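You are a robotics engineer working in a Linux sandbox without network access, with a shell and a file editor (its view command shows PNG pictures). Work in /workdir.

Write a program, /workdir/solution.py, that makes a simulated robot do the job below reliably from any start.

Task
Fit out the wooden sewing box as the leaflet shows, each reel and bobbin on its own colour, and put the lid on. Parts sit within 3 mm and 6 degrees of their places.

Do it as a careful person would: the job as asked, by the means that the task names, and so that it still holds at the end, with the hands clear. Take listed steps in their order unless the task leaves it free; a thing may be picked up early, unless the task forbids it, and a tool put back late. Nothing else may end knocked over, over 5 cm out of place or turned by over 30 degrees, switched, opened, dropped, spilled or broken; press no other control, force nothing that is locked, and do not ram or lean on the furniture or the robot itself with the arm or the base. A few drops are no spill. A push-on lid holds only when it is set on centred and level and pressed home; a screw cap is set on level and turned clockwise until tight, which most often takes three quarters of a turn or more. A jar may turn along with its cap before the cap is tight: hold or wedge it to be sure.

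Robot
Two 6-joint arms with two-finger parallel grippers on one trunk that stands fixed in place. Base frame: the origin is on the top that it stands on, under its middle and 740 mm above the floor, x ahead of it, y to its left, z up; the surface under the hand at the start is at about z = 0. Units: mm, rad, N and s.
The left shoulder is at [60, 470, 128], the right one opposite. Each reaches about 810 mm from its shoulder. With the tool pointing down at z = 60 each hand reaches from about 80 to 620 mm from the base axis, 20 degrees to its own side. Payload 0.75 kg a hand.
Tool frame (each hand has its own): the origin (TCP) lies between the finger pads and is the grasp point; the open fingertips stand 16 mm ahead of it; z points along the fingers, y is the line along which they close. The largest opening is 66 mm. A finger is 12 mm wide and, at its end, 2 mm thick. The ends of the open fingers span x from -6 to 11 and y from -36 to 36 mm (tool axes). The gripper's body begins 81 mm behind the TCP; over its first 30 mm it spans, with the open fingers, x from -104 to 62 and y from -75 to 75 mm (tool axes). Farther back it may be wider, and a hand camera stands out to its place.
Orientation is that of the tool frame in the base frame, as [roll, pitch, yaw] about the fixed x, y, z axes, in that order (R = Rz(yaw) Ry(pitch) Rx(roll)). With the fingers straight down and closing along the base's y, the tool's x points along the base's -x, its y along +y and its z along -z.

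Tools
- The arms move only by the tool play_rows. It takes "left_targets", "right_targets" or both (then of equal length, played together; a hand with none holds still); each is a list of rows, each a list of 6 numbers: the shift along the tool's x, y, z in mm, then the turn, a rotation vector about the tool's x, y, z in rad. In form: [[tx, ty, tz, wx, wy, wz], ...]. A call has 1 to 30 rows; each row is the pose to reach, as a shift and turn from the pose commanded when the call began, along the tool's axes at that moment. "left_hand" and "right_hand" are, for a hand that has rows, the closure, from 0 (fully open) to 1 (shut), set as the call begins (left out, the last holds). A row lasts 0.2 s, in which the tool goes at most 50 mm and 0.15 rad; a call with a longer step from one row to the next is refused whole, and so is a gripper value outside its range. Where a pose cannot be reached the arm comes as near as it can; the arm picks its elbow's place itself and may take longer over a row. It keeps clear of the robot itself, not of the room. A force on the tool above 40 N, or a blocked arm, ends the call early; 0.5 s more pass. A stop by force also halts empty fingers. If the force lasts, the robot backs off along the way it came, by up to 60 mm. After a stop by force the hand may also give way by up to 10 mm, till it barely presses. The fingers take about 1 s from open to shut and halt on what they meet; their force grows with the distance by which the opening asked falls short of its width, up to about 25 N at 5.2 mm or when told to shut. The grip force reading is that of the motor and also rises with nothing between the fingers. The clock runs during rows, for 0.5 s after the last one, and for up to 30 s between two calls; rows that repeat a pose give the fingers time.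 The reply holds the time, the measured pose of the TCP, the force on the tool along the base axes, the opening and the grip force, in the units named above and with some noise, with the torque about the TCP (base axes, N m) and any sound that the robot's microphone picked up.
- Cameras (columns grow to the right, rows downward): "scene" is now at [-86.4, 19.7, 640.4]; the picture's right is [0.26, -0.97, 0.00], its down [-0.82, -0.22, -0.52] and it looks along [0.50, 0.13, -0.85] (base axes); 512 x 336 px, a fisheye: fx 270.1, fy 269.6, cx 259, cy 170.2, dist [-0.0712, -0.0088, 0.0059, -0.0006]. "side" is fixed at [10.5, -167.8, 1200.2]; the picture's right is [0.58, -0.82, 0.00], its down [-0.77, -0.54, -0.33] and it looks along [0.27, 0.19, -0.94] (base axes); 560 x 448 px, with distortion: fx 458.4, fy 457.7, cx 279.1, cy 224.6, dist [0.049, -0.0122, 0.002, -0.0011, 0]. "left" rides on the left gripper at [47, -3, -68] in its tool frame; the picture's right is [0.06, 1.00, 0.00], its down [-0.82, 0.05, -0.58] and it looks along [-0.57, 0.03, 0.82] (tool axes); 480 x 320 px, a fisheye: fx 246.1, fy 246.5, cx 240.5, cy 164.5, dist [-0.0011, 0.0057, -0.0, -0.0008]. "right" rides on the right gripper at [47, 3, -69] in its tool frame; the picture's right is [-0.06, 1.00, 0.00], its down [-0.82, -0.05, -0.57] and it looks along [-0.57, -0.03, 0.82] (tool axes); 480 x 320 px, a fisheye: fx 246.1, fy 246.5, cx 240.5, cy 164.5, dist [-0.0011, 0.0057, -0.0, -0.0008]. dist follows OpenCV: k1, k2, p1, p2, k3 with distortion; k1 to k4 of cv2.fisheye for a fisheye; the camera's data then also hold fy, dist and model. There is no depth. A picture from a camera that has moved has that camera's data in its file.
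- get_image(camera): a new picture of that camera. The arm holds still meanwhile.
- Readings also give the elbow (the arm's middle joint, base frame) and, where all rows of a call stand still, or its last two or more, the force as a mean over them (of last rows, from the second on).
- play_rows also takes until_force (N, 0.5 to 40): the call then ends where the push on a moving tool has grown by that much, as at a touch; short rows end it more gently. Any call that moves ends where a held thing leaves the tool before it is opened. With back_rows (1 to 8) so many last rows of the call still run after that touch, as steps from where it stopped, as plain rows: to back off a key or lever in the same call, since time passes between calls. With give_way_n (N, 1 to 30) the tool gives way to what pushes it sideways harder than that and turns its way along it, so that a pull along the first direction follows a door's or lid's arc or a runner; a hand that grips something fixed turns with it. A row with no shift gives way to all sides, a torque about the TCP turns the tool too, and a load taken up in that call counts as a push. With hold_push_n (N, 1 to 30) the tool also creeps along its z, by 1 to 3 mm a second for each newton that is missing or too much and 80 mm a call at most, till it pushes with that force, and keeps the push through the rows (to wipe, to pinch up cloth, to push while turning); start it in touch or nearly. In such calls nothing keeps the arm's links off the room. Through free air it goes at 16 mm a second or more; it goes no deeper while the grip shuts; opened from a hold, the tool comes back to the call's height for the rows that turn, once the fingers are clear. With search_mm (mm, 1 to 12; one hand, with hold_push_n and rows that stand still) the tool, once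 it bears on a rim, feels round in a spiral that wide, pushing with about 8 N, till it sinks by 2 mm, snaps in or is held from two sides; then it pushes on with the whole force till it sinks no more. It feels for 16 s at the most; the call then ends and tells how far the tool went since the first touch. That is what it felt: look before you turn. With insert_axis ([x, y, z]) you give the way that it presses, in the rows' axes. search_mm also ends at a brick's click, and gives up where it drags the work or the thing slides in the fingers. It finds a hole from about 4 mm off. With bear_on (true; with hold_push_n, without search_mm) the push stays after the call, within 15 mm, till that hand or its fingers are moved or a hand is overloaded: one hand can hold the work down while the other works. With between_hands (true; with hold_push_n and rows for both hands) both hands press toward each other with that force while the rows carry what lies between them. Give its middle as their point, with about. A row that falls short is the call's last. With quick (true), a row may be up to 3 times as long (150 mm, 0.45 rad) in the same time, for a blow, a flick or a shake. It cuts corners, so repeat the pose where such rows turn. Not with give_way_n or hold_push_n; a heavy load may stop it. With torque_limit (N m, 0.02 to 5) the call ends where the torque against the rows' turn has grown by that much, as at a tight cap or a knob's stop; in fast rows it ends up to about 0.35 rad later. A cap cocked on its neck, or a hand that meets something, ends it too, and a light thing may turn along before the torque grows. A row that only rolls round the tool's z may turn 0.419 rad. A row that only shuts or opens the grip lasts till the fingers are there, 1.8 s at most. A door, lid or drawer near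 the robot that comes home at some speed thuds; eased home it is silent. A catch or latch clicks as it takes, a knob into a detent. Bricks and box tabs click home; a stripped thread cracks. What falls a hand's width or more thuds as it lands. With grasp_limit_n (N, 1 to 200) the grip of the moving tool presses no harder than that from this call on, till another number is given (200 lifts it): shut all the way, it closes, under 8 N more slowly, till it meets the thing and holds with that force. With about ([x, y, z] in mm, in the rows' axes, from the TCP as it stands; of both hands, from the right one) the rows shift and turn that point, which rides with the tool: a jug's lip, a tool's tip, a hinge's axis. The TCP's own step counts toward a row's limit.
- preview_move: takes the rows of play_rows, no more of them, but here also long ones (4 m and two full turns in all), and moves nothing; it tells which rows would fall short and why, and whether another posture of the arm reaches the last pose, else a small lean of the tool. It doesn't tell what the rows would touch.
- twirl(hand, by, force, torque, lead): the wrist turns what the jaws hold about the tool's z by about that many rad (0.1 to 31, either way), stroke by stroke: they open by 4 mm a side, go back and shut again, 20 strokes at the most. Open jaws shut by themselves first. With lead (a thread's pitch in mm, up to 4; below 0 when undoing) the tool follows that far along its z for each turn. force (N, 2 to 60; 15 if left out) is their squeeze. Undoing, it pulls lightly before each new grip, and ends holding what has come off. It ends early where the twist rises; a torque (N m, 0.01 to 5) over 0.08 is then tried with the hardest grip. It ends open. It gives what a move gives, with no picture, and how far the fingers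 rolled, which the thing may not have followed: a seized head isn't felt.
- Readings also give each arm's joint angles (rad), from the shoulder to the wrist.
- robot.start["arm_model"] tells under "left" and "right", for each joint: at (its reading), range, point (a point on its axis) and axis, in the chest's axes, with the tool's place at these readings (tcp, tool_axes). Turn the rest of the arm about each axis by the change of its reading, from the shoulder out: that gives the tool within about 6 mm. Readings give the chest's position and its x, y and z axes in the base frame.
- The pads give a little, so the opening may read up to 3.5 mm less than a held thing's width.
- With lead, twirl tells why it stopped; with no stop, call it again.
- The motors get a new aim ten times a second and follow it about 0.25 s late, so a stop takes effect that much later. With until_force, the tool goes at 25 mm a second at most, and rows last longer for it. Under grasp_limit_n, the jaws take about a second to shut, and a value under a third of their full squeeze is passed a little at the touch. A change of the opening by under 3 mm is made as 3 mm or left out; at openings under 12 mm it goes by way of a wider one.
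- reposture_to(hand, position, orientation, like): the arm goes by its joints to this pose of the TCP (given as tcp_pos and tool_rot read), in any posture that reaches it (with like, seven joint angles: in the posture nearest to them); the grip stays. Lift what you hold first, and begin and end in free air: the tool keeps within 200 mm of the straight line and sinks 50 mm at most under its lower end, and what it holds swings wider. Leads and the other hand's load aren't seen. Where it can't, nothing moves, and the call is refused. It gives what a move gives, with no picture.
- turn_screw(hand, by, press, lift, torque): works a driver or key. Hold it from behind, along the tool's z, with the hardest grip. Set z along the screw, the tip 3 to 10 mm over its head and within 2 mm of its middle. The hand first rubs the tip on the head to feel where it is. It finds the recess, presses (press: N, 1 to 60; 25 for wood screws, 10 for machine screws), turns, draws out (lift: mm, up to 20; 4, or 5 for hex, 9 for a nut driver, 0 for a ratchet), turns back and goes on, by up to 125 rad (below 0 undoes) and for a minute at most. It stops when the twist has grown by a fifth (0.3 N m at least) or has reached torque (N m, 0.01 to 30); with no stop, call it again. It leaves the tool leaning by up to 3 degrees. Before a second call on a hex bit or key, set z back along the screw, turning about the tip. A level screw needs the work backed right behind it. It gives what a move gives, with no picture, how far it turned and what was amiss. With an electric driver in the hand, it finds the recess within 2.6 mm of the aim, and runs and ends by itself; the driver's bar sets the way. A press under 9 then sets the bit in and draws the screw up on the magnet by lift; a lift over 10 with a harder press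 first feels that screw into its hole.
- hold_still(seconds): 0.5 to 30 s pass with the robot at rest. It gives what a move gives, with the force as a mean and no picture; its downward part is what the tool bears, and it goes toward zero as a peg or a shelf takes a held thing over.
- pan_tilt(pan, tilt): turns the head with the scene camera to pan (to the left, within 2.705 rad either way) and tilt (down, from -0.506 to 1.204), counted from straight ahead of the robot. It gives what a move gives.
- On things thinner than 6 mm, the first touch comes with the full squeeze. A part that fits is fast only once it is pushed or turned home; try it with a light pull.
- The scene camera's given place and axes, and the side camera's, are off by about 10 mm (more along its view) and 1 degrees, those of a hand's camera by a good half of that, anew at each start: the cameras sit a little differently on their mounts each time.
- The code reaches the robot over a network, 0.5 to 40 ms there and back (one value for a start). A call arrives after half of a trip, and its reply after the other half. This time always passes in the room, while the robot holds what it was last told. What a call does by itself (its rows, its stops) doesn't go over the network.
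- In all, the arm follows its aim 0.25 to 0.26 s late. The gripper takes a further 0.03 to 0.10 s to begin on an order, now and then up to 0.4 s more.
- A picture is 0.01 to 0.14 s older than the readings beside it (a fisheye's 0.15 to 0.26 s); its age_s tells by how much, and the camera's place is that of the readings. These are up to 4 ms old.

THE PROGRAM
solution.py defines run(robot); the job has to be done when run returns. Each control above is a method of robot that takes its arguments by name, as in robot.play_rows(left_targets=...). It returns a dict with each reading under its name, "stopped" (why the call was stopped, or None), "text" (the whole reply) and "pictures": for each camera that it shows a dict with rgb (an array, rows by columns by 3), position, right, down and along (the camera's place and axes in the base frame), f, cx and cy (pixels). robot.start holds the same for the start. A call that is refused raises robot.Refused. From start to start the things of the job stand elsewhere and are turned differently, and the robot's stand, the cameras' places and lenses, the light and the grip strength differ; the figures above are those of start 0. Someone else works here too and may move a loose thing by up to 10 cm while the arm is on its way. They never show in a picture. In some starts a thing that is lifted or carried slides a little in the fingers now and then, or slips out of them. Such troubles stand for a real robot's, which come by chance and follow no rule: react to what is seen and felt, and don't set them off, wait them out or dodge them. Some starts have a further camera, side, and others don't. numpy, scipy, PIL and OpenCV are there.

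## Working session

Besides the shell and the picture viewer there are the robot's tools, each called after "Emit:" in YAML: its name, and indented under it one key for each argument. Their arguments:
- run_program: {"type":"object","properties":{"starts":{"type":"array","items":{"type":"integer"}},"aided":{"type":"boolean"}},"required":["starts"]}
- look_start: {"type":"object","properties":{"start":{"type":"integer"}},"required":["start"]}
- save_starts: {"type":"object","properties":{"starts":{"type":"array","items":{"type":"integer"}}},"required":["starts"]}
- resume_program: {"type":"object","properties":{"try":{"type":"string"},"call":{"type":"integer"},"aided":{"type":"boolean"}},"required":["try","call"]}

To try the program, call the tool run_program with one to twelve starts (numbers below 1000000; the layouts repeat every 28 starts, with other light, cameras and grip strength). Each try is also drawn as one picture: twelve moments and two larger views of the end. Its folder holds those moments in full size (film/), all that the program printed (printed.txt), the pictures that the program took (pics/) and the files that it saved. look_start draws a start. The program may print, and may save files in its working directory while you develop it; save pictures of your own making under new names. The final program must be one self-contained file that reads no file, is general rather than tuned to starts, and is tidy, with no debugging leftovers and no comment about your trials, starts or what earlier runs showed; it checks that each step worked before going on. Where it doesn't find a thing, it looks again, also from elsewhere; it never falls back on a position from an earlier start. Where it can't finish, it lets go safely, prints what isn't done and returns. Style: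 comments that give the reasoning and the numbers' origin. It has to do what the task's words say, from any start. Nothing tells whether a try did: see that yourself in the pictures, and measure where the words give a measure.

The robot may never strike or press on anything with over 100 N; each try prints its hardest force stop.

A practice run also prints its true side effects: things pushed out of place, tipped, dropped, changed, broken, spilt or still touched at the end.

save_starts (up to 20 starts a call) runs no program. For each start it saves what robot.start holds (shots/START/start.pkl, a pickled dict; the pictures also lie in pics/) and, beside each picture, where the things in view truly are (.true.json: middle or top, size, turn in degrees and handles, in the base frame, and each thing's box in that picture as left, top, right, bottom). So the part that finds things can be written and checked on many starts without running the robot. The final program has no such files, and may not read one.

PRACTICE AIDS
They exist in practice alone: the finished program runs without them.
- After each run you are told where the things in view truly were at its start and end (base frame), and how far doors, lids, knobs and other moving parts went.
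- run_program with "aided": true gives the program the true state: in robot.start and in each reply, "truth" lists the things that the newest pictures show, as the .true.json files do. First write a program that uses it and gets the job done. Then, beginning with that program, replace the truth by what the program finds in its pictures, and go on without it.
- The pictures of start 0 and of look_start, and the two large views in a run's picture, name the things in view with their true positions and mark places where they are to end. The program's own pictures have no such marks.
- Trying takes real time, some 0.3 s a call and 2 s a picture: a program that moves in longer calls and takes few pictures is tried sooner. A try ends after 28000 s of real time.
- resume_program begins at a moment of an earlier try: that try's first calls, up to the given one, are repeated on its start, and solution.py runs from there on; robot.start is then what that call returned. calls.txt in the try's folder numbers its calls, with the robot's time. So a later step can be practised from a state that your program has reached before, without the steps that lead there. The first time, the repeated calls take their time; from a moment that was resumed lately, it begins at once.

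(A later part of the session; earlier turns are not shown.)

```bash
cd /workdir; grep -n "== thimble" runs/038_start107/notes.txt; awk '/== thimble/{f=1} f' runs/038_start107/notes.txt | cut -c1-150 | head -60; echo; awk '/== red bobbin/{f=1} f' runs/038_start122/notes.txt | cut -c1-150 | head -60
```

```text
490:185 == thimble left seat 5.20 [209.2 443.2  -0. ] 0.04
569:211 == thimble right table 16.99 [176.9  65.4  33.7] 0.19
185 == thimble left seat 5.20 [209.2 443.2  -0. ] 0.04
186 refit thimble 92 0.62 [ 0.4 -0.1  0.5]
187 refit thimble 87 0.72 [-0.5 -0.9  0.2]
187 grasp [0.  0.  0.1] 17.10
188 load 51 0.92 0.92 [-1.5  0.3  2.1 -0.5 -0.6  0. ] w 17.10
188 spin 3.45 [3.5]
189 load 52 0.46 0.78 [ 1.9  0.1 -3.  -1.  -0.7  0. ] w 17.10
189 arrive [(696, (0.72))]
190 load 50 0.80 0.80 [-0.   0.  -0.2  0.  -0.1 -0. ] w 17.10
190 off [ 0.2 -0.9 24.3] [-0.1 -0.1 -0.2] [-0.5 -1.3  2. ]
190 over 24.35
190 off [-0.5 -0.3  7.9] [-0.1  0.3 -0.1] [-0.4  1.2  3. ]
190 off [0.3 0.5 3. ] [0.  0.1 0. ] [0.  1.5 9.4]
190 attempts 1
191 sits thimble 1 87 0.83 0.49 1.21 5.49 1.38
191 there True
192 sits thimble 2 185 0.73 0.42 1.55 1.16 2.31
192 there True
192 == pincushion left seat 7.58 [114.1 300.    0.9] 0.01
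193 refit pincushion 189 0.86 [ 1.2 -2.4  0.7]
194 refit pincushion 193 0.00 [ 0.  0. -0.]
194 TROUBLE Trouble('the pincushion has been moved')
195 found pincushion 0.95 [192. 318.  17.] 0.02
195 sweep left 51.16 0.89
195 == pincushion left seat 7.11 [192.4 317.9   0. ] 0.02
196 refit pincushion 188 0.81 [-0.2  0.1  0.7]
197 refit pincushion 192 0.56 [-1.1  0.6  0.4]
197 grasp [ 0.7 -0.5 -0.6] 47.00
198 load 158 0.61 0.61 [ 0.4  0.2 -0.2  0.4  0.5 -0. ] w 47.00
198 spin 6.76 [ 6.8 11.4 21.1 37.5 17.3 21. ]
199 load 160 0.34 0.59 [-3.3 -0.1  1.5  0.6 -3.8 -0. ] w 47.00
199 arrive [(449, (0.78))]
200 load 151 0.23 0.23 [ 0.1  0.2  0.1  0.   0.  -0. ] w 47.00
200 off [ 0.2  0.2 16.5] [ 0.2 -0.2  0. ] [ 1.4 -0.9  2.3]
200 over 16.47
200 off [2.2 0.8 5.6] [ 0.  -0.1 -0.1] [ 0.5 -0.8  2.9]
200 centre 2 [-0.3  0.3  0.9]
200 attempts 1
202 sits pincushion 2 364 0.53 0.47 1.32 -0.74 1.74
202 there True
204 sits long divider 2 267 0.79 0.78 0.60 -0.33 0.46
204 there True
204 sits short divider 2 214 0.63 0.57 0.30 0.11 0.41
204 there True
204 sits short divider 2 170 0.78 0.76 0.26 -0.81 0.41
204 there True
204 sits yellow reel 2 214 0.76 0.62 1.34 -0.12 4.06
204 there True
204 sits green reel 2 270 0.61 0.61 0.58 0.71 1.16
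204 there True
204 sits blue reel 2 189 0.81 0.77 1.59 -0.76 0.61
204 there True
204 sits red reel 2 185 0.84 0.76 0.90 0.38 2.20
204 there True
204 sits yellow bobbin 2 131 0.44 0.36 0.31 -1.38 2.16
204 there True
205 sits yellow bobbin 3 206 0.39 0.33 0.25 -1.06 2.42
205 there True
206 sits yellow bobbin 4 269 0.39 0.37 0.21 -1.39 1.43
206 there True

137 == red bobbin left seat 7.49 [353.6 217.8  13.7] 0.01
138 refit red bobbin 103 0.77 [ 0.5 -0.3  0.1]
139 refit red bobbin 114 0.68 [-0.2  0.3 -0.7]
139 grasp [-1.1  0.2 -2.2] 19.80
140 load 70 0.56 0.56 [-1.2  0.1  0.1 -0.   0.   0. ] w 19.80
140 spin 10.49 [10.5]
141 load 68 0.40 0.60 [-2.4  0.2  3.3 -0.1 -2.7  0. ] w 19.80
141 arrive [(417, (0.93))]
142 load 67 0.30 0.30 [-0.1  0.  -0.  -0.  -0.   0. ] w 19.80
142 off [ 0.3 -2.2 17.4] [-0.2  0.2  0.2] [ 2.8 -3.5  3.1]
142 over 17.43
142 off [-0.5  1.7  9. ] [ 1.1  0.4 -0.2] [ 11.  -21.2   8.5]
142 off [-0.5  1.1  8.4] [1.1 0.4 0.2] [ 11.  -19.1  10.9]
143 load 66 0.33 0.70 [ -0.5  -0.   -3.2  -0.4 -13.    0. ] w 19.40
143 off [ 0.5  1.1 20.3] [12.1  3.5 -0. ] [-5.3  7.9 -0.3]
143 over 20.31
143 TROUBLE Trouble('the pose is out of reach')
144 load 43 0.56 0.56 [ 0.1 -0.1  0.  -0.  -0.   0. ] w 19.40
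144 spin inf [inf]
144 TROUBLE Trouble('there is no room for the hand as it holds the red bobbin')
145 load 43 0.58 0.58 [ 0.  -0.1  0.  -0.  -0.   0. ] w 19.40
145 spin inf [inf]
145 TROUBLE Trouble('there is no room for the hand as it holds the red bobbin')
146 load 43 0.58 0.58 [ 0.  -0.1  0.   0.   0.  -0. ] w 19.40
146 spin inf [inf]
146 TROUBLE Trouble('there is no room for the hand as it holds the red bobbin')
147 load 43 0.60 0.60 [ 0.  -0.1  0.  -0.   0.  -0. ] w 19.40
147 spin inf [inf]
147 TROUBLE Trouble('there is no room for the hand as it holds the red bobbin')
148 load 43 0.47 0.47 [ 0.1 -0.   0.1  0.   0.  -0. ] w 19.40
148 spin inf [inf]
148 TROUBLE Trouble('there is no room for the hand as it holds the red bobbin')
149 load 43 0.56 0.56 [ 0.1 -0.1  0.1 -0.  -0.   0. ] w 19.40
149 spin inf [inf]
149 TROUBLE Trouble('there is no room for the hand as it holds the red bobbin')
150 load 43 0.63 0.63 [ 0.1 -0.1  0.  -0.   0.   0. ] w 19.40
150 spin inf [inf]
150 TROUBLE Trouble('there is no room for the hand as it holds the red bobbin')
151 load 43 0.58 0.58 [ 0.1 -0.1  0.1 -0.   0.   0. ] w 19.40
151 spin inf [inf]
151 TROUBLE Trouble('there is no room for the hand as it holds the red bobbin')
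152 load 43 0.56 0.56 [ 0.1 -0.1  0.  -0.  -0.   0. ] w 19.40
152 spin inf [inf]
152 TROUBLE Trouble('there is no room for the hand as it holds the red bobbin')
153 load 43 0.60 0.60 [ 0.1 -0.1  0.  -0.   0.   0. ] w 19.40
153 spin inf [inf]
153 TROUBLE Trouble('there is no room for the hand as it holds the red bobbin')
154 load 43 0.58 0.58 [ 0.1 -0.1  0.1 -0.  -0.   0. ] w 19.40
154 spin inf [inf]
154 TROUBLE Trouble('there is no room for the hand as it holds the red bobbin')
155 load 43 0.58 0.58 [ 0.1 -0.1  0.1 -0.   0.   0. ] w 19.40
```

```bash
cd /workdir; cat src/h_room.py src/i_plan.py
```

```text
# ----------------------------------------------------------------------------------------------
# What stands in the room, and how near to it a pose takes the arm
# ----------------------------------------------------------------------------------------------
def hand_balls(opening):
    """Balls (x, y, z, radius) that cover the hand; those of the body hold 10 mm to spare."""
    balls = []
    for h in (0, 4, 9, 14, 20, 27, 34, 42, 50, 62, 75):
        k = min(h, 50)
        for x in np.linspace(-1.7 - 0.365 * k, 8.5 + 0.2 * k + 0.3 * (h - k), 3 + k // 12):
            for y in (0.1 * k, 2 + 0.45 * k):
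                balls += [(x, sign * (opening / 2 + y), 16.5 - h, 0) for sign in (-1, 1)]
    balls += [(x, y, -98, 27) for x in (-12, 12) for y in (-58, -29, 0, 29, 58)]
    balls += [(46, 0, -82, 30), (-76, -12, -122, 42), (-76, 12, -122, 42), (-35, 0, -130, 45), (0, 0, -145, 50)]
    return np.array(balls, float)


def link_balls(side, T, q):
    """Balls that cover the wrist, the forearm and the upper arm for each pose T with joints q.

    The upper arm is a crook, whose corner stands out behind the robot when the arm folds."""
    c, s, cos, sin = np.cos(q[:, 0]), np.sin(q[:, 0]), np.cos(q[:, 1]), np.sin(q[:, 1])
    corner, across = SHOULDER[side] + UPPER_ARM * np.c_[sin * c, sin * s, cos], 30 * np.c_[-s, c, 0 * c]
    elbow, wrist = corner + ELBOW_OUT * np.c_[cos * c, cos * s, -sin], T[:, :3, 3] - HAND * T[:, :3, 2]
    centres = [wrist + k * (elbow - wrist) for k in (0, 0.25, 0.5, 0.75, 1)] + [(corner + SHOULDER[side]) / 2]
    return np.stack(centres + [corner + across, corner - across], 1), np.array([50.0] * 6 + [32] * 2)


def arm_figure(side, T, q, opening):
    """An arm with its tool at T as a shape, for the other arm to see and to keep clear of."""
    s, sizes = Shape(), [((-30, 30), (-76, 76), (-118, -80)), ((20, 64), (-20, 20), (-110, -62)),
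                         ((-105, 45), (-35, 35), (-165, -92)), ((-35, 35), (-35, 35), (-235, -160))]
    for low, high in ((0, 10), (10, 22), (22, 36), (36, 50), (50, 90)):
        h = min(high, 55)
        sizes += [((-2 - 0.365 * h, 9 + 0.2 * h), sorted((k * opening / 2, k * (opening / 2 + 2 + 0.45 * h))),
                   (17 - high, 17 - low)) for k in (-1, 1)]
    for size in sizes:
        s.block(*size, BLACK, 1, False).solid(*size)
    for x, y, z in apply(inv(T), link_balls(side, T[None], q[None])[0][0]):
        s.post(x, y, (z - 40, z + 40), 40)
    return s, T


def outline_balls(part):
    """Points round the underside and the top of a part."""
    if part.round:
        a = np.arange(8) * np.pi / 4
        ring = part.width / 2 * np.c_[np.cos(a), np.sin(a)]
    else:
        x, y = part.solids[0][3:5]
        ring = np.array([(i, j) for i in np.linspace(-x, x, 13) for j in np.linspace(-y, y, 2 + int(y / 15))])
    return np.array([(*p, z, 0) for p in ring for z in (0, 2 * part.solids[0][5])])


def clearances(shape, T, P, radii):
    """For each set of balls in P (sets x balls x 3), its distance from each solid of a shape, up to 30 mm."""
    S, Q = np.array(shape.solids), apply(inv(T), np.nan_to_num(P))
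    half = S[:, 3:6] + S[:, 6:] * (1, 1, 0)
    reach = radii[:, None] + 30
    sets, balls = np.nonzero(((Q > (S[:, :3] - half).min(0) - reach) & (Q < (S[:, :3] + half).max(0) + reach)).all(2))
    result = np.full((len(P), len(S)), 30.0)
    if len(sets):
        x, y, z = (np.abs(Q[sets, balls, k:k + 1] - S[:, k]).astype(np.float32) - S[:, k + 3].astype(np.float32)
                   for k in range(3))
        level = np.hypot(np.maximum(x, 0), np.maximum(y, 0)) + np.minimum(np.maximum(x, y), 0) - S[:, 6].astype(np.float32)
        d = np.hypot(np.maximum(level, 0), np.maximum(z, 0)) + np.minimum(np.maximum(level, z), 0)
        which, first = np.unique(sets, return_index=True)
        result[which] = np.minimum(np.minimum.reduceat(d - radii[balls, None], first), 30)
    return result


class Room:
    def __init__(self, rig):
        self.rig, self.kit = rig, kit()
        self.box, self.rack = Thing("box", BOX), Thing("rack", RACK)
        self.board, self.leaflet = Thing("board", BOARD), Thing("leaflet", LEAFLET)
        self.walls, self.refused = {}, []
        # By how many mm the fingers open wider than a part, and a plan may cut into the hand's spare room.
        self.gap, self.daring = 15, 0
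        # The table, and the mast of the robot's head, which leans back from its foot.
        self.ground = Shape().solid((-900, 900), (-900, 900), (-100, 0))
        self.ground.post(10, 0, (0, 130), 52).post(-20, 0, (0, 700), 45)
        self.feet = Shape().turned(10, 0, [(52, 0), (52, 30), (30, 30), (30, 300), (0, 300)], BLACK, 1)
        for x, y, _ in SHOULDER.values():
            self.feet.post(x, y, (0, 8), 102).post(x, y, (0, 75), 67).post(x, y, (0, 190), 62)
            self.feet.turned(x, y, [(102, 0), (102, 8), (67, 8), (62, 190), (0, 190)], BLACK, 1)

    def things(self, but=()):
        """All things whose places are known; what sits in the box goes with it."""
        self.box.T = self.rig.box()
        for thing in self.kit:
            if thing.seated:
                thing.T = self.box.T @ thing.seat
        return [t for t in (self.box, self.rack, self.board, self.leaflet, *self.walls.values(), *self.kit)
                if t.T is not None and t not in but]

    def scene(self, but=()):
        return [(t.shape, t.T) for t in self.things(but)]

    def distances(self, P, radii, but=(), more=()):
        scene = [(self.ground, np.eye(4)), *self.scene(but), *more]
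        return np.hstack([clearances(shape, T, P, radii) for shape, T in scene])

    def hand_distances(self, side, T, q, balls, but=(), more=()):
        """The distance from every solid for each pose T of a hand covered by these balls."""
        P, (links, radii) = placed(T, balls[:, :3]), link_balls(side, T, q)
        return np.c_[self.distances(np.concatenate([P, links], 1), np.r_[balls[:, 3], radii], but, more),
                     clearances(self.feet, np.eye(4), P, balls[:, 3])]


# ----------------------------------------------------------------------------------------------
# Choosing a grasp
# ----------------------------------------------------------------------------------------------
# The point between the pads that takes a part: the blades' middle, 7.5 mm from their tips.
PAD = np.array([3.0, 0.0, 9.0])
# A carried part's underside passes 12 mm over the box's rim.
CARRY_LEVEL = RIM + 12
TILTS = np.array([0, 8, -8, 16, -16, 24, -24, 32, -32, 40, -40, 46, -46, 52]) * DEG


def opening_to_take(room, span):
    return min(span + room.gap, FULL_OPENING)


def opening_to_leave(span):
    return span + 4


def above(T, thing_T):
    """The tool's pose T, raised till the part that it holds at thing_T can be carried."""
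    return T + np.outer([0, 0, 1, 0], [0, 0, 0, 1]) * max(CARRY_LEVEL - thing_T[2, 3], 25)


def way_in(T):
    """The step that takes a tool at T 1 mm higher without moving it across its pads."""
    way = UP - T[:3, 1] * T[2, 1]
    return way / max(way[2], 0.5)


def grasps(part, holds=None, tilts=TILTS, shallow=False):
    """Poses of the tool on a part [grasp, alike, 4, 4] and their costs.

    Poses that are alike differ by a turn of the part that makes no difference to it.
    A shallow grasp, 4 mm nearer to the tips, keeps them off the table under a lying part."""
    if part.round:
        spins = [np.arange(24) * np.pi / 12]
    else:
        spins = [(a, a + np.pi) for a in (np.arange(12) * np.pi / 12 if part is LID else (0,))]
    poses, costs = [], []
    for rank, (x, z) in enumerate(holds or part.holds):
        for tilt in tilts:
            R = pointing(0, tilt)
            G = pose((x, 0, z) - R @ (PAD + 4 * UP * shallow), R)
            poses += [[flat_pose(0, 0, 0, a) @ G for a in alike] for alike in spins]
            # The camera measures a held part best from a little to the side.
            costs += [12 * (tilt - 3 * DEG) ** 2 * (2 if tilt < 0 else 1) + (abs(x) / 15 if x else rank)] * len(spins)
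    return np.array(poses), np.array(costs)


def span_of(part, G):
    """How much of a part lies between the pads of a tool at G, in the part's axes."""
    return part.height if abs(G[2, 1]) > 0.7 else part.width


def end_grasps(part):
    """As grasps, with the pads on a lying part's two ends."""
    turns = [rot((k * np.pi / 2, 0, 0)) for k in (-1, 1)]
    ends = [pose(UP * part.height / 2 - R @ (PAD + 4 * UP * (part.width < 25)), R) for R in turns]
    return np.array([[flat_pose(0, 0, 0, a) @ G for a in np.arange(36) * np.pi / 18] for G in ends]), np.zeros(2)


def edge_grasps(part):
    """As grasps, with the fingertips on a lying divider's two long edges, 1 mm short of its far face."""
    turns = [rot((-np.pi / 2, 0, 0)) @ rot((0, 0, a)) for a in (0, np.pi)]
    places = np.linspace(-1, 1, 9) * (part.half_length - 12)
    poses = [pose((x, 1, part.height / 2) - R @ (PAD[0], 0, 16.5), R) for x in places for R in turns]
    return np.array([[G, flat_pose(0, 0, 0, np.pi) @ G] for G in poses]), np.repeat(np.abs(places) / 15, 2)


def squared(part, T):
    """A round part's pose, spun so that its y axis is level: pads that close along y are level then."""
    if not part.round or lean(T) < 0.05:
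        return T
    y = unit(np.cross(UP, T[:3, 2]))
    return pose(T[:3, 3], np.stack([np.cross(y, T[:3, 2]), y, T[:3, 2]], 1))


def pose_costs(room, side, tools, thing, thing_T, opening, more=(), lenient=False, stretch=0):
    """What speaks against each of many tool poses at a part; infinite where the arm can't work so.

    stretch weighs against a straight elbow, with which the tool jumps about by 2.5 mm from aim to aim.
    A plan that is under way is judged leniently, so that each new measurement doesn't upset it."""
    T = tools.reshape(-1, 4, 4)
    lifted = above(T, thing_T)
    q, q_lifted = room.rig.joints(side, T), room.rig.joints(side, lifted)
    spare = np.minimum(slack(side, q), slack(side, q_lifted))
    cost, ok = np.full(len(T), np.inf), np.flatnonzero(spare > (0 if lenient else 0.02))
    if len(ok):
        d = room.hand_distances(side, T[ok], q[ok], hand_balls(opening), [thing], more)
        # As a folded arm lifts, its elbow swings back toward the wall; that gets 5 mm more.
        links = link_balls(side, lifted[ok], q_lifted[ok])
        d = np.hstack([d] + [clearances(wall.shape, wall.T, *links) - 5 for wall in room.walls.values()])
        cost[ok] = (np.maximum(7 - d, 0) ** 2).sum(1) / 5 + np.maximum(20 - d, 0).sum(1) / 100
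        cost[ok] += 150 * np.maximum(0.2 - spare[ok], 0) ** 2 + 0.05 * q[ok, 5] ** 2
        cost[ok] += stretch * np.maximum(1.25 - q[ok, 2], 0) ** 2 + 20 * np.minimum(q[ok, 1] + 0.35, 0) ** 2
        cost[ok[d.min(1) < (-1.5 if lenient else 0.5) - room.daring]] = np.inf
    for refused_side, refused in room.refused:
        off = T - refused
        alike = (norm(off[:, :3, 3], axis=1) < 20) & (norm(off[:, :3, :3], axis=(1, 2)) < 0.4)
        cost[alike & (side == refused_side)] += 30 if lenient else np.inf
    return cost.reshape(tools.shape[:-2])


def leave_costs(room, side, tools, thing, goal, onto, span, lenient=False):
    """What speaks against each of many tool poses for leaving a thing at goal."""
    part, opening = thing.shape, opening_to_leave(span)
    if onto != "seat":
        return pose_costs(room, side, tools, thing, goal, opening, lenient=lenient)
    stretch = 12 if part.round else 25 if part is LID else 50
    return pose_costs(room, side, tools, thing, goal, opening, lenient=lenient, stretch=stretch) \
        + 40 * lean(goal) + 2 * (goal[2, 3] - thing.seat[2, 3] - part.leaves[0][2, 3])


class Plan:
    """Take a thing with the tool at take (in the thing's axes), and bring it to goal with the tool at leave.

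    There it is fitted in its "seat", set on the "table", or passed to the other "hand"."""

    def __init__(self, cost, side, span, take, leave, goal, onto):
        self.cost, self.side, self.span = cost, side, span
        self.take, self.leave, self.goal, self.onto = take, leave, goal, onto


def plans(room, thing, start, goals, onto, sides=("left", "right"), more=(), among=None):
    """The ways to bring a thing from start to one of the goals in one grasp, the best first."""
    part, found, lying = thing.shape, [], lean(start) > 1
    G, base = among or grasps(part, shallow=lying and part.width < 25)
    flip, span = pose((0, 0, part.height), rot((np.pi, 0, 0))), span_of(part, G[0, 0])
    for side in sides:
        for turn in (np.eye(4), flip) if part.flips and lying else (np.eye(4),):
            take = pose_costs(room, side, start @ turn @ G, thing, start, opening_to_take(room, span), more)
            ok = np.flatnonzero(np.isfinite(take.min(1)))
            for goal in goals if len(ok) else ():
                leave = leave_costs(room, side, goal @ G[ok], thing, goal, onto, span)
                for i, row in zip(ok, leave + base[ok, None] / (1 if onto == "seat" else 4)):
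                    k = take[i].argmin()
                    found += [Plan(take[i, k] + row[j], side, span, turn @ G[i, k], G[i, j], goal, onto)
                              for j in np.argsort(row)[:2] if np.isfinite(row[j])]
    return sorted(found, key=lambda p: p.cost)


def seat_goals(room, thing):
    return [room.rig.box() @ thing.seat @ leave for leave in thing.shape.leaves]


def cheapest(options):
    return options[0].cost if options else np.inf


def free_spots(room, thing, sides, count):
    """Places on the table with room for the hand round them, which these arms reach at their ease."""
    spots = np.array([(x, y, 30.0) for x in range(140, 480, 20) for y in range(-320, 500, 20)])
    room_left = room.distances(spots[:, None], np.array([40.0]), [thing])[:, 1:].min(1)
    cost = np.where(room_left > thing.shape.width / 2 - 10, (30 - room_left) / 10, np.inf)
    for side in sides:
        cost += np.maximum(np.abs(norm((spots - SHOULDER[side])[:, :2], axis=1) - 390) - 70, 0) / 25
    chosen = []
    while len(chosen) < count and np.isfinite(cost.min()):
        chosen.append(spots[cost.argmin(), :2])
        cost[norm(spots[:, :2] - chosen[-1], axis=1) < 55] = np.inf
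    return chosen


def by_table(room, thing, start, side, count=6):
    """The best first move for standing a round part on the table, from where this arm can seat it."""
    best, seat = None, seat_goals(room, thing)
    goals = [flat_pose(*p) for p in free_spots(room, thing, {side, "left" if start[1, 3] > 0 else "right"}, count)]
    firsts = plans(room, thing, start, goals, "table")
    for goal in goals:
        first = next((p for p in firsts if p.goal is goal), None)
        if first and (best is None or first.cost < best.cost):
            first.cost += cheapest(plans(room, thing, goal, seat, "seat", [side])) + 6
            best = first if best is None or first.cost < best.cost else best
    return [best] if best and np.isfinite(best.cost) else []


def by_turning(room, thing, start):
    """The best move for laying a lying part down where, and pointing so that, it can be stood up."""
    part, side = thing.shape, "left" if start[1, 3] > -30 else "right"
    steep, goals = grasps(part, tilts=TILTS[-5:], shallow=part.width < 25), []
    for p in free_spots(room, thing, [side], 5):
        for yaw in np.arange(8) * np.pi / 4:
            goal = flat_pose(*p, part.width / 2, yaw) @ pose((-part.height / 2, 0, 0), rot((0, np.pi / 2, 0)))
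            goals.append((cheapest(plans(room, thing, goal, [flat_pose(*p)], "table", [side], among=steep)), goal))
    holds = [(0, part.height * k) for k in (0.5, 0.3, 0.7)[:3 if part.height > 30 else 1]]
    across, found = grasps(part, holds, np.add.outer((-90, 90), np.arange(-48, 49, 4)).ravel() * DEG, part.width < 25), []
    for later, goal in sorted(goals, key=lambda g: g[0])[:6]:
        for among in (across, end_grasps(part)) if np.isfinite(later) else ():
            for plan in plans(room, thing, start, [goal], "table", among=among)[:1]:
                plan.cost += later
                found.append(plan)
    return sorted(found, key=lambda p: p.cost)


def by_hand(room, thing, start, side):
    """The best first move for passing a divider in the air to the arm on this side."""
    part, giver, best = thing.shape, "left" if side == "right" else "right", None
    goals = [flat_pose(x, 0, CARRY_LEVEL + 20, np.pi / 2) for x in (260, 330, 400)]
    ends = grasps(part, [(k * (part.half_length - 22), part.holds[0][1]) for k in (-1, 1)])
    firsts = plans(room, thing, start, goals, "hand", [giver], among=ends) if lean(start) < 1 else []
    if not firsts:
        # One hand has its edges and the other is to have its faces: it is passed lying over halfway.
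        goals = [flat_pose(x, 0, CARRY_LEVEL + 30) @ pose(R=rot((k * 40 * DEG, 0, 0))) for x in (300, 380) for k in (-1, 1)]
        firsts = plans(room, thing, start, goals, "hand", [giver], among=edge_grasps(part))
    # The giver has to lean well away toward its own side, to leave room for the taker.
    away = np.sign(SHOULDER[giver][1])
    for first in sorted(firsts, key=lambda p: p.cost - 0.2 * away * apply(p.goal @ p.leave, (0, 0, -100))[1])[:14]:
        T = first.goal @ first.leave
        figure = arm_figure(giver, T, room.rig.joints(giver, T), opening_to_leave(first.span))
        first.cost += cheapest(plans(room, thing, first.goal, seat_goals(room, thing), "seat", [side], [figure]))
        best = first if best is None or first.cost < best.cost else best
    return [best] if best and np.isfinite(best.cost) else []


def next_move(room, thing):
    """The best next move that brings a thing toward its seat, or None."""
    part, start, seats = thing.shape, squared(thing.shape, thing.T), seat_goals(room, thing)
    options = plans(room, thing, start, seats, "seat")[:1] if lean(start) < (0.1 if part.round else 1) else []
    G, base = grasps(part)
    ease = {side: min((leave_costs(room, side, seat @ G, thing, seat, "seat", part.width).min(1) + base).min() for seat in seats)
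            for side in SHOULDER}
    for side in sorted(ease, key=ease.get):
        # A second grasp is a risk of its own: it pays only if it eases the seating by much.
        if ease[side] + 10 < cheapest(options) and part is not LID:
            options += by_table(room, thing, start, side) if part.round else by_hand(room, thing, start, side)
            options.sort(key=lambda p: p.cost)
    if not options and part.round:
        options = by_turning(room, thing, start) if lean(start) > 1 else plans(room, thing, start, seats, "seat")
    return options[0] if options else None
```

```bash
cd /workdir; awk '/== thimble/{f=1} f' runs/038_start107/notes.txt | cut -c1-150 | sed -n 60,125p; cat tmp/lv.py; cat devhead.py devtail.py
```

```text
206 there True
206 sits green bobbin 2 121 0.77 0.72 0.58 -1.08 1.77
206 there True
206 sits blue bobbin 2 141 0.67 0.64 0.41 -0.68 2.10
206 there True
206 sits red bobbin 2 126 0.63 0.60 0.45 -0.48 1.48
206 there True
206 sits tape measure 2 366 0.77 0.75 0.40 1.19 0.68
206 there True
206 sits needle case 2 147 0.53 0.55 1.12 -1.07 3.29
206 there True
206 sits thimble 2 179 0.78 0.55 1.62 4.40 6.68
206 there True
207 sits thimble 3 283 0.76 0.53 1.73 3.14 6.41
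207 there True
208 sits thimble 4 367 0.70 0.57 1.52 2.75 3.92
208 there True
208 sits pincushion 2 406 0.76 0.61 2.48 -2.29 2.16
208 there True
211 study thimble [0.8 0.5 0.5] 0.20 [176.9  64.9  33.7]
211 == thimble right table 16.99 [176.9  65.4  33.7] 0.19
212 refit thimble 86 0.83 [-1.5 -2.3 -0.6]
213 refit thimble 83 0.86 [ 0.3 -1.4  0.3]
213 grasp [-0.7  0.4 -7.7] 17.90
214 load 50 0.68 0.68 [ 0.2 -0.3 -0.5 -0.4 -0.8  0.1] w 17.90
214 spin inf [inf]
214 TROUBLE Trouble('there is no room for the hand as it holds the thimble')
215 load 50 0.72 0.72 [ 0.1  0.1 -0.1  0.  -0.1 -0. ] w 17.90
215 spin inf [inf]
215 TROUBLE Trouble('there is no room for the hand as it holds the thimble')
216 load 50 0.76 0.76 [ 0.  -0.   0.1 -0.   0.   0. ] w 17.60
216 spin inf [inf]
216 TROUBLE Trouble('there is no room for the hand as it holds the thimble')
217 load 50 0.72 0.72 [ 0.2  0.  -0.  -0.  -0.   0. ] w 17.60
217 spin inf [inf]
217 TROUBLE Trouble('there is no room for the hand as it holds the thimble')
218 load 51 0.67 0.67 [ 0.2 -0.   0.1 -0.   0.   0. ] w 17.60
218 spin inf [inf]
218 TROUBLE Trouble('there is no room for the hand as it holds the thimble')
219 load 50 0.62 0.62 [-0.  -0.   0.2 -0.   0.   0. ] w 17.60
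219 spin inf [inf]
219 TROUBLE Trouble('there is no room for the hand as it holds the thimble')
220 load 50 0.66 0.66 [ 0.  -0.1  0.1 -0.  -0.   0. ] w 17.60
220 spin inf [inf]
220 TROUBLE Trouble('there is no room for the hand as it holds the thimble')
221 load 51 0.61 0.61 [ 0.2 -0.2 -0.1 -0.  -0.   0. ] w 17.60
221 spin inf [inf]
221 TROUBLE Trouble('there is no room for the hand as it holds the thimble')
222 load 51 0.69 0.69 [ 0.2 -0.1 -0.1 -0.  -0.   0. ] w 17.60
222 spin inf [inf]
222 TROUBLE Trouble('there is no room for the hand as it holds the thimble')
223 load 51 0.55 0.55 [ 0.3 -0.1 -0.  -0.  -0.   0. ] w 17.60
223 spin inf [inf]
223 TROUBLE Trouble('there is no room for the hand as it holds the thimble')
224 load 51 0.63 0.63 [ 0.2 -0.1  0.1 -0.1  0.   0. ] w 17.60
224 spin inf [inf]
224 TROUBLE Trouble('there is no room for the hand as it holds the thimble')
225 load 50 0.70 0.70 [ 0.1 -0.1  0.1 -0.1  0.   0. ] w 17.60
225 spin inf [inf]
225 TROUBLE Trouble('there is no room for the hand as it holds the thimble')
226 load 51 0.69 0.69 [ 0.1 -0.   0.2 -0.   0.1  0. ] w 17.60
from dev import *
def load(run):
    L=pickle.load(open(f'/workdir/runs/{run}/log.pkl','rb'));return L
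def logview(e,x=None):
    rig=Rig();rig.x=e['x'] if x is None else x
    p=dict(e['pic'])
    if p['rgb'].ndim<3: p['rgb']=cv2.imdecode(p['rgb'],1)
    a=Arm.__new__(Arm);a.rig=rig;a.side=e['side'];a.tweak=e.get('tweak',np.eye(4));a.width=e['width'];a.q=e['q'];a.rested=3;a.robot=Fake({});a.robot.pics={a.side:p};v=a.look();v.rig=rig;v.arm=a;a.q=e['q'];return v
def logroom(e):
    rig=Rig();rig.x=e['x'];room=Room(rig)
    for t,(n,T) in zip((room.rack,room.board,room.leaflet,*room.kit),e['things']): t.T=T
    return room
def crop(v,scene,p,h=56,s=3,sp=2,others=[]):
    im=overlay(v,scene,s,spacing=sp,others=others);uv=(v.project(np.array(p,float))+.5)*s
    return cv2.getRectSubPix(im,(2*h*s,2*h*s),tuple(map(float,uv)))[::-1,::-1]
import pickle,time,sys
import numpy as np
np.set_printoptions(suppress=True,linewidth=200,precision=1)
LOG=[];TAG=[''];NOTES=[]
def note(*a):
    s=' '.join('%.2f'%x if isinstance(x,(float,np.floating)) else str(x).replace('np.float64','') for x in a);NOTES.append('%3d '%len(LOG)+s)

_look=Arm.look
def look_logged(a):
    real=a.robot
    class F:
        def get_image(s,camera): s.o=real.get_image(camera=camera);return s.o
        def play_rows(s,**k): return real.play_rows(**k)
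    f=a.robot=F()
    try: v=_look(a)
    finally: a.robot=real
    p=dict(f.o['pictures'][a.side]);p['rgb']=cv2.imencode('.jpg',p['rgb'],[1,97,cv2.IMWRITE_JPEG_SAMPLING_FACTOR,cv2.IMWRITE_JPEG_SAMPLING_FACTOR_444])[1]
    J=JOB[0]
    LOG.append(dict(side=a.side,pic=p,tag=TAG[0],q=a.q,aim=a.aim,width=a.width,x=a.rig.x.copy(),tweak=a.tweak,force=a.force,truth=f.o.get('truth'),hold=a.hold,held=a.held and a.held.name,
        things=[(t.name,t.T) for t in (J.room.rack,J.room.board,J.room.leaflet,*J.room.kit)],seated=[t.seated for t in J.room.kit],walls={k:w.T for k,w in J.room.walls.items()},other=(a.mate.q,a.mate.width)));return v
Arm.look=look_logged;JOB=[]
_hv=Finder.head_view
HEAD=[]
def hv(s):
    v=_hv(s);HEAD.append(copy.copy(v));HEAD[-1].smooth=HEAD[-1].others=None;HEAD[-1]=HEAD[-1].__dict__;return v
Finder.head_view=hv
_init=Worker.__init__
def init_logged(s,robot): _init(s,robot);JOB.append(s)
Worker.__init__=init_logged
def from_truth(room,tr):
    by={t.name:t for t in room.kit}
    for t in tr:
        n=t['name'];c=np.array(t['centre'],float);yaw=t['yaw']*DEG
        if 'box' in n: room.rig.put_box(flat_pose(c[0],c[1],0,yaw),5);continue
        if n=='long divider':
            T=flat_pose(c[0],c[1],8,yaw);by[n].T=T;room.rack.T=T@flat_pose(0,32,-8)
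            for th,y in zip(room.kit[1:3],(32,64)): th.T=T@flat_pose(0,y)
            continue
        if n=='short divider': continue
        th=by[n.replace(' cotton','').replace(' plastic','').replace('round ','').replace('silver ','')]
        R=rot((0,0,yaw+np.pi/2))@rot((0,t.get('tilt',0)*DEG,0));th.T=pose(c-R[:,2]*th.shape.height/2,R)
    a,b=by['red bobbin'].T[:3,3],by['blue bobbin'].T[:3,3];d=b-a;m=(a+b)/2
    room.board.T=flat_pose(m[0],m[1],0,np.arctan2(d[1],d[0])-np.pi/2)@flat_pose(-8,0)
_run=globals().get('run')
def run(robot):
    t0=time.process_time()
    try: (globals().get('run2') or _run)(robot)
    finally:
        pickle.dump(dict(log=LOG,head=HEAD,start=robot.start),open('log.pkl','wb'));open('notes.txt','w').write('\n'.join(NOTES)+'\n');print('cpu',round(time.process_time()-t0),'pictures',len(LOG))
```

```bash
cd /workdir; cat src/e_things.py
```

```text
# ----------------------------------------------------------------------------------------------
# The kit. Sizes in mm, as measured in hand-camera pictures; z = 0 is each thing's underside.
# ----------------------------------------------------------------------------------------------
COLOURS = {"yellow": (200, 160, 45), "green": (72, 114, 65), "blue": (66, 80, 122), "red": (160, 55, 47)}
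# Places in the box, as the leaflet shows them: x along it, y toward the side with the reels.
FLOOR, BLOCK_TOP, POST_TOP, LINER_TOP, RIM = 10.3, 38.0, 29.7, 62.1, 67.7
REEL_PEGS = {"yellow": (-68, 44), "green": (68, 44), "blue": (108, 44), "red": (-108, 44)}
BOBBIN_PINS = {"yellow": (19, 63), "green": (-19, 25), "blue": (19, 25), "red": (-19, 63)}
TAPE_RING, CUSHION_RING, NEEDLE_SOCKET, THIMBLE_POST = (88, -44), (-88, -44), (20, -44), (-20, -44)


def box_shape():
    s, slot = Shape(), 2.15
    s.block((-135, 135), (-91, 91), (2.7, FLOOR), FELT, edges=False).solid((-135, 135), (-91, 91), (0, FLOOR))
    for k in (-1, 1):
        s.block((-140, 140), sorted((k * 90.7, k * 96)), (2.7, RIM), WOOD, 0.5)
        s.block(sorted((k * 134.7, k * 140)), (-90.7, 90.7), (2.7, RIM), WOOD, 0.5)
        for x in ((-134.7, -44 - slot), (-44 + slot, 44 - slot), (44 + slot, 134.7)):
            s.block(x, sorted((k * 86, k * 90.7)), (FLOOR, LINER_TOP), WOOD, 0.5)
        for y in ((-86, -slot), (slot, 86)):
            s.block(sorted((k * 130, k * 134.7)), y, (FLOOR, LINER_TOP), WOOD, 0.5)
        # The slots for the dividers lie in shadow.
        for x in (-44, 44):
            s.block((x - slot, x + slot), sorted((k * 86.1, k * 90.7)), (FLOOR, 59), DIM, 0.5, False)
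        s.block(sorted((k * 130.1, k * 134.7)), (-slot, slot), (FLOOR, 59), DIM, 0.5, False)
        for x, y, top in ((130, 86, LINER_TOP), (135, 91, RIM)):
            s.solid((-140, 140), (k * y, k * 96), (0, top)).solid((k * x, k * 140), (-96, 96), (0, top))
    s.block((-38, 38), (6, 82), (FLOOR, BLOCK_TOP), WOOD, 0.45).solid((-38, 38), (6, 82), (0, BLOCK_TOP))
    for colour, (x, y) in REEL_PEGS.items():
        s.turned(x, y, [(17.1, FLOOR + 0.2), (5.3, FLOOR + 0.2)], COLOURS[colour])
        s.turned(x, y, [(2.8, FLOOR), (2.8, 42.3), (1.6, 43.8), (0, 43.8)], WOOD).post(x, y, (0, 44), 3)
    for colour, (x, y) in BOBBIN_PINS.items():
        s.turned(x, y, [(13.7, BLOCK_TOP + 0.2), (4.3, BLOCK_TOP + 0.2)], COLOURS[colour])
        s.turned(x, y, [(2.3, BLOCK_TOP), (2.3, 50.8), (1.3, 51.8), (0, 51.8)], BRASS).post(x, y, (0, 52), 3)
    for place, inner, outer, top in ((TAPE_RING, 25.35, 29.1, 18.4), (CUSHION_RING, 25.35, 29.1, 18.4),
                                     (NEEDLE_SOCKET, 10.25, 13.45, 30.3)):
        s.turned(*place, [(outer, FLOOR), (outer, top), (inner, top), (inner, FLOOR)], WOOD, 0.45)
        s.post(*place, (0, top), outer)
    s.turned(*THIMBLE_POST, [(11.9, FLOOR), (11.9, POST_TOP), (5, POST_TOP), (5, 46.8), (0, 46.8)], WOOD, 0.5)
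    return s.post(*THIMBLE_POST, (0, POST_TOP), 12).post(*THIMBLE_POST, (0, 47), 5)


def rack_shape():
    s, colour = Shape(), (185, 150, 100)
    s.block((-75, 75), (-48, 48), (0, 8), colour, 0.55).solid((-75, 75), (-48, 48), (0, 8))
    for x in (-55, 55):
        for y in ((-48, -34.4), (-29.6, -2.4), (2.4, 29.6), (34.4, 48)):
            s.block((x - 8, x + 8), y, (8, 26), colour, 0.55)
        s.solid((x - 8, x + 8), (-48, 48), (0, 26))
    return s


def board_shape():
    """The board that the bobbins come on, with its row of pins, row of pegs, post and ring."""
    s, colour = Shape(), (215, 182, 126)
    s.block((-104, 104), (-123, 123), (0, 8), colour, 0.55).solid((-104, 104), (-123, 123), (0, 8))
    for x, y, r, top in [(x, y, 2, top) for x, top in ((8, 24), (71, 22)) for y in (-90, -30, 30, 90)] + [(-61, 27, 3.5, 22)]:
        s.turned(x, y, [(r, 8), (r, top), (0, top)], WOOD, 0.45).post(x, y, (0, top), r + 0.5)
    return s.turned(-62, -22, [(12.7, 8), (12.7, 24), (10.2, 24), (10.2, 8)], WOOD, 0.4).post(-62, -22, (0, 24), 13)


def leaflet_shape():
    """The card, drawn lying flat, with its pictures; LEAFLET_LEAN stands it up, facing along -x."""
    s, dark, pale = Shape(), (115, 85, 50), (165, 135, 105)
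    s.block((-208, 208), (4, 305), (-2, 0), PAPER).solid((-208, 208), (0, 305), (-40, 0))
    for u, v, colour in (((-168, -96), (197, 247), dark), ((-33, 37), (197, 247), pale), ((99, 169), (197, 247), pale),
                         ((-168, -96), (109, 159), pale), ((-64, 69), (102, 163), pale), ((99, 169), (109, 159), pale),
                         ((-168, -98), (21, 72), pale), ((-42, 48), (25, 87), dark), ((86, 186), (16, 84), dark),
                         ((-196, 107), (279, 297), (140, 128, 112))):
        s.block(u, v, (0, 0.01), colour)
    return s


class Part(Shape):
    """A shape that gets picked up and fitted.

    width: between the pads. holds: places (x, z) on it for the pads, the best first.
    Heights above its seat: at gate it can catch on the box, under free it is past that, at drop it is let go.
    clear: a score above which a picture surely shows it."""

    def __init__(self, width, height, colour, holds, gate, free, drop, half_length=0.0):
        super().__init__()
        self.width, self.height, self.holds, self.half_length = width, height, holds, half_length
        self.colour, self.gate, self.free, self.clear = colour, gate, free, 0.75
        self.round, self.flat, self.flips, self.topples = not half_length, width < 10, False, 90 * DEG
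        # The poses, in its seat's axes, in which it may be let go. A wide part leaves the fingers
        # little room: if need be it is let go higher, or leaning.
        self.leaves = [pose(UP * drop)] + [pose(UP * (drop + 4), rot(np.array(w) * 5 * DEG)) for w in (
            (0, 0, 0), (1, 1, 0), (1, -1, 0), (-1, 1, 0), (-1, -1, 0)) if width > 40]
        if self.round:
            self.post(0, 0, (0, height), width / 2)

    def outline(self, profile, colour, shade=0.6):
        return self.turned(0, 0, profile, colour, shade)


def reel_shape(colour):
    s = Part(28, 44, colour, [(0, 35), (0, 27)], gate=33.5, free=29, drop=3)
    s.flips = True
    for z, k in ((0, 1), (44, -1)):
        s.outline([(3.25, z), (4.4, z)], WOOD).outline([(4.4, z), (11.3, z)], colour)
        s.outline([(11.3, z), (13.9, z + k * 0.5), (13.9, z + k * 3.05), (12.95, z + k * 3.05)], WOOD, 0.7)
    return s.outline([(3.25, 0), (3.25, 44)], DIM).outline([(12.95, 3.05), (12.95, 40.95)], colour, 0.5)


def bobbin_shape(colour):
    s = Part(20.4, 12, colour, [(0, 10)], gate=13.8, free=9.5, drop=3)
    s.flips = True
    s.outline([(2.9, 12), (10.15, 12), (10.15, 11), (9.65, 11), (9.65, 1), (10.15, 1)], colour, 0.6)
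    return s.outline([(10.15, 1), (10.15, 0), (2.9, 0)], colour, 0.4).outline([(2.9, 0), (2.9, 12)], DIM)


def tape_shape():
    s = Part(48.5, 21, (215, 125, 136), [(0, 18.5)], gate=8.1, free=14, drop=5.5)
    s.outline([(0, 0), (22, 0), (24.25, 1.7), (24.25, 17.1), (20.8, 20.5), (7.7, 20.5)], s.colour, 0.7)
    return s.outline([(7.7, 20.5), (7.7, 21), (0, 21)], (215, 205, 185))


def needle_case_shape():
    s = Part(17.5, 50.5, (95, 68, 45), [(0, 40), (0, 31)], gate=20, free=15, drop=3)
    s.dull = True
    s.outline([(0, 0), (7.3, 0), (8.6, 1.5), (8.6, 31), (8.75, 31)], s.colour, 0.7)
    s.outline([(8.75, 31), (8.75, 34)], BRASS, 0.8)
    return s.outline([(8.75, 34), (8.75, 45.8), (7.3, 49), (0, 50.5)], s.colour, 0.7)


def thimble_shape():
    s = Part(18, 22, (195, 185, 168), [(0, 14)], gate=17, free=12, drop=2)
    s.shiny, s.topples, s.clear = True, 96 * DEG, 0.62
    s.outline([(8.3, 0), (9.6, 0), (9.5, 2), (6.5, 20.8), (0, 22)], s.colour, 0.58)
    return s.outline([(8.3, 0), (5.5, 20), (0, 20)], (50, 46, 42))


def pincushion_shape():
    s = Part(48.6, 34.5, (145, 47, 44), [(0, 19.5), (0, 24)], gate=8.1, free=14, drop=5)
    s.outline([(0, 0), (12, 0), (17.5, 2.5), (21, 5.5), (23, 9), (24.3, 14), (24.3, 18), (23.6, 22), (22, 27),
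               (19.5, 30), (16.5, 32), (12, 33.7), (7.1, 34.5)], s.colour, 0.8)
    return s.outline([(7.1, 34.5), (0, 34.5)], (65, 90, 58))


def divider_shape(half_length, notches, notched_above):
    holds = [(x, 36.5) for x in (0, -20, 20, -35, 35, -55, 55, -66, 66) if not notched_above or abs(abs(x) - 44) > 15]
    colour = (185, 150, 100)
    s = Part(4, 44, colour, holds, gate=51.8, free=50.3, drop=0, half_length=half_length)
    whole, cut = ((0, 22), (22, 44)) if notched_above else ((22, 44), (0, 22))
    s.block((-half_length, half_length), (-2, 2), whole, colour, 0.55)
    ends = [-half_length, *[x + k * 2.3 for x in notches for k in (-1, 1)], half_length]
    for x in zip(ends[::2], ends[1::2]):
        s.block(x, (-2, 2), cut, colour, 0.55)
    return s.solid((-half_length, half_length), (-2, 2), (0, 44))


def lid_shape():
    colour = (200, 150, 90)
    s = Part(28, 36, colour, [(0, 26)], gate=5.6, free=4.1, drop=0, half_length=134)
    for k in (-1, 1):
        s.block((-134, 134), sorted((k * 69.9, k * 89.8)), (0, 7), colour, 0.5)
        s.block(sorted((k * 114, k * 134)), (-69.9, 69.9), (0, 7), colour, 0.5)
    s.block((-11, 11), (-69.9, 69.9), (0, 7), colour, 0.5).solid((-134, 134), (-90, 90), (0, 7)).post(0, 0, (0, 37), 14)
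    return s.outline([(7, 7), (7, 13.2), (12.4, 19), (14.1, 24), (13.9, 29), (11.2, 34.2), (0, 36)], (75, 45, 28), 0.8)


BOX, RACK, BOARD, LEAFLET, LID = box_shape(), rack_shape(), board_shape(), leaflet_shape(), lid_shape()
LONG_DIVIDER, SHORT_DIVIDER = divider_shape(133.8, (-44, 44), True), divider_shape(89.8, (0,), False)
LYING_DIVIDER = [pose((0, 22 * k, 2), rot((k * np.pi / 2, 0, 0))) for k in (1, -1)]
LEAFLET_LEAN = pose(R=rot((0, 0, -np.pi / 2)) @ rot((60 * DEG, 0, 0)))


class Thing:
    """A shape in the room at the pose T (None while unknown), perhaps with a seat in the box.

    score: how well a hand camera's picture last bore that pose out. last: where it was before it went missing."""

    def __init__(self, name, shape, seat=None):
        self.name, self.shape, self.seat = name, shape, seat
        self.T, self.last, self.taken_at, self.score, self.not_at = None, None, None, 0.0, []
        self.seated = self.handled = False

    def lose(self):
        self.last = self.last if self.T is None else self.T
        self.T, self.seated, self.score = None, False, 0.0

    @property
    def middle(self):
        return apply(self.T, (0, 0, self.shape.height / 2))


def kit():
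    """The things to fit, in the leaflet's order."""
    things = [Thing("long divider", LONG_DIVIDER, flat_pose(0, 0, FLOOR))]
    things += [Thing("short divider", SHORT_DIVIDER, flat_pose(x, 0, FLOOR, np.pi / 2)) for x in (-44, 44)]
    things += [Thing(c + " reel", reel_shape(COLOURS[c]), flat_pose(*p, FLOOR)) for c, p in REEL_PEGS.items()]
    things += [Thing(c + " bobbin", bobbin_shape(COLOURS[c]), flat_pose(*p, BLOCK_TOP)) for c, p in BOBBIN_PINS.items()]
    return things + [Thing("tape measure", tape_shape(), flat_pose(*TAPE_RING, FLOOR)),
                     Thing("needle case", needle_case_shape(), flat_pose(*NEEDLE_SOCKET, FLOOR)),
                     Thing("thimble", thimble_shape(), flat_pose(*THIMBLE_POST, POST_TOP)),
                     Thing("pincushion", pincushion_shape(), flat_pose(*CUSHION_RING, FLOOR)),
                     Thing("lid", LID, flat_pose(0, 0, LINER_TOP))]
```

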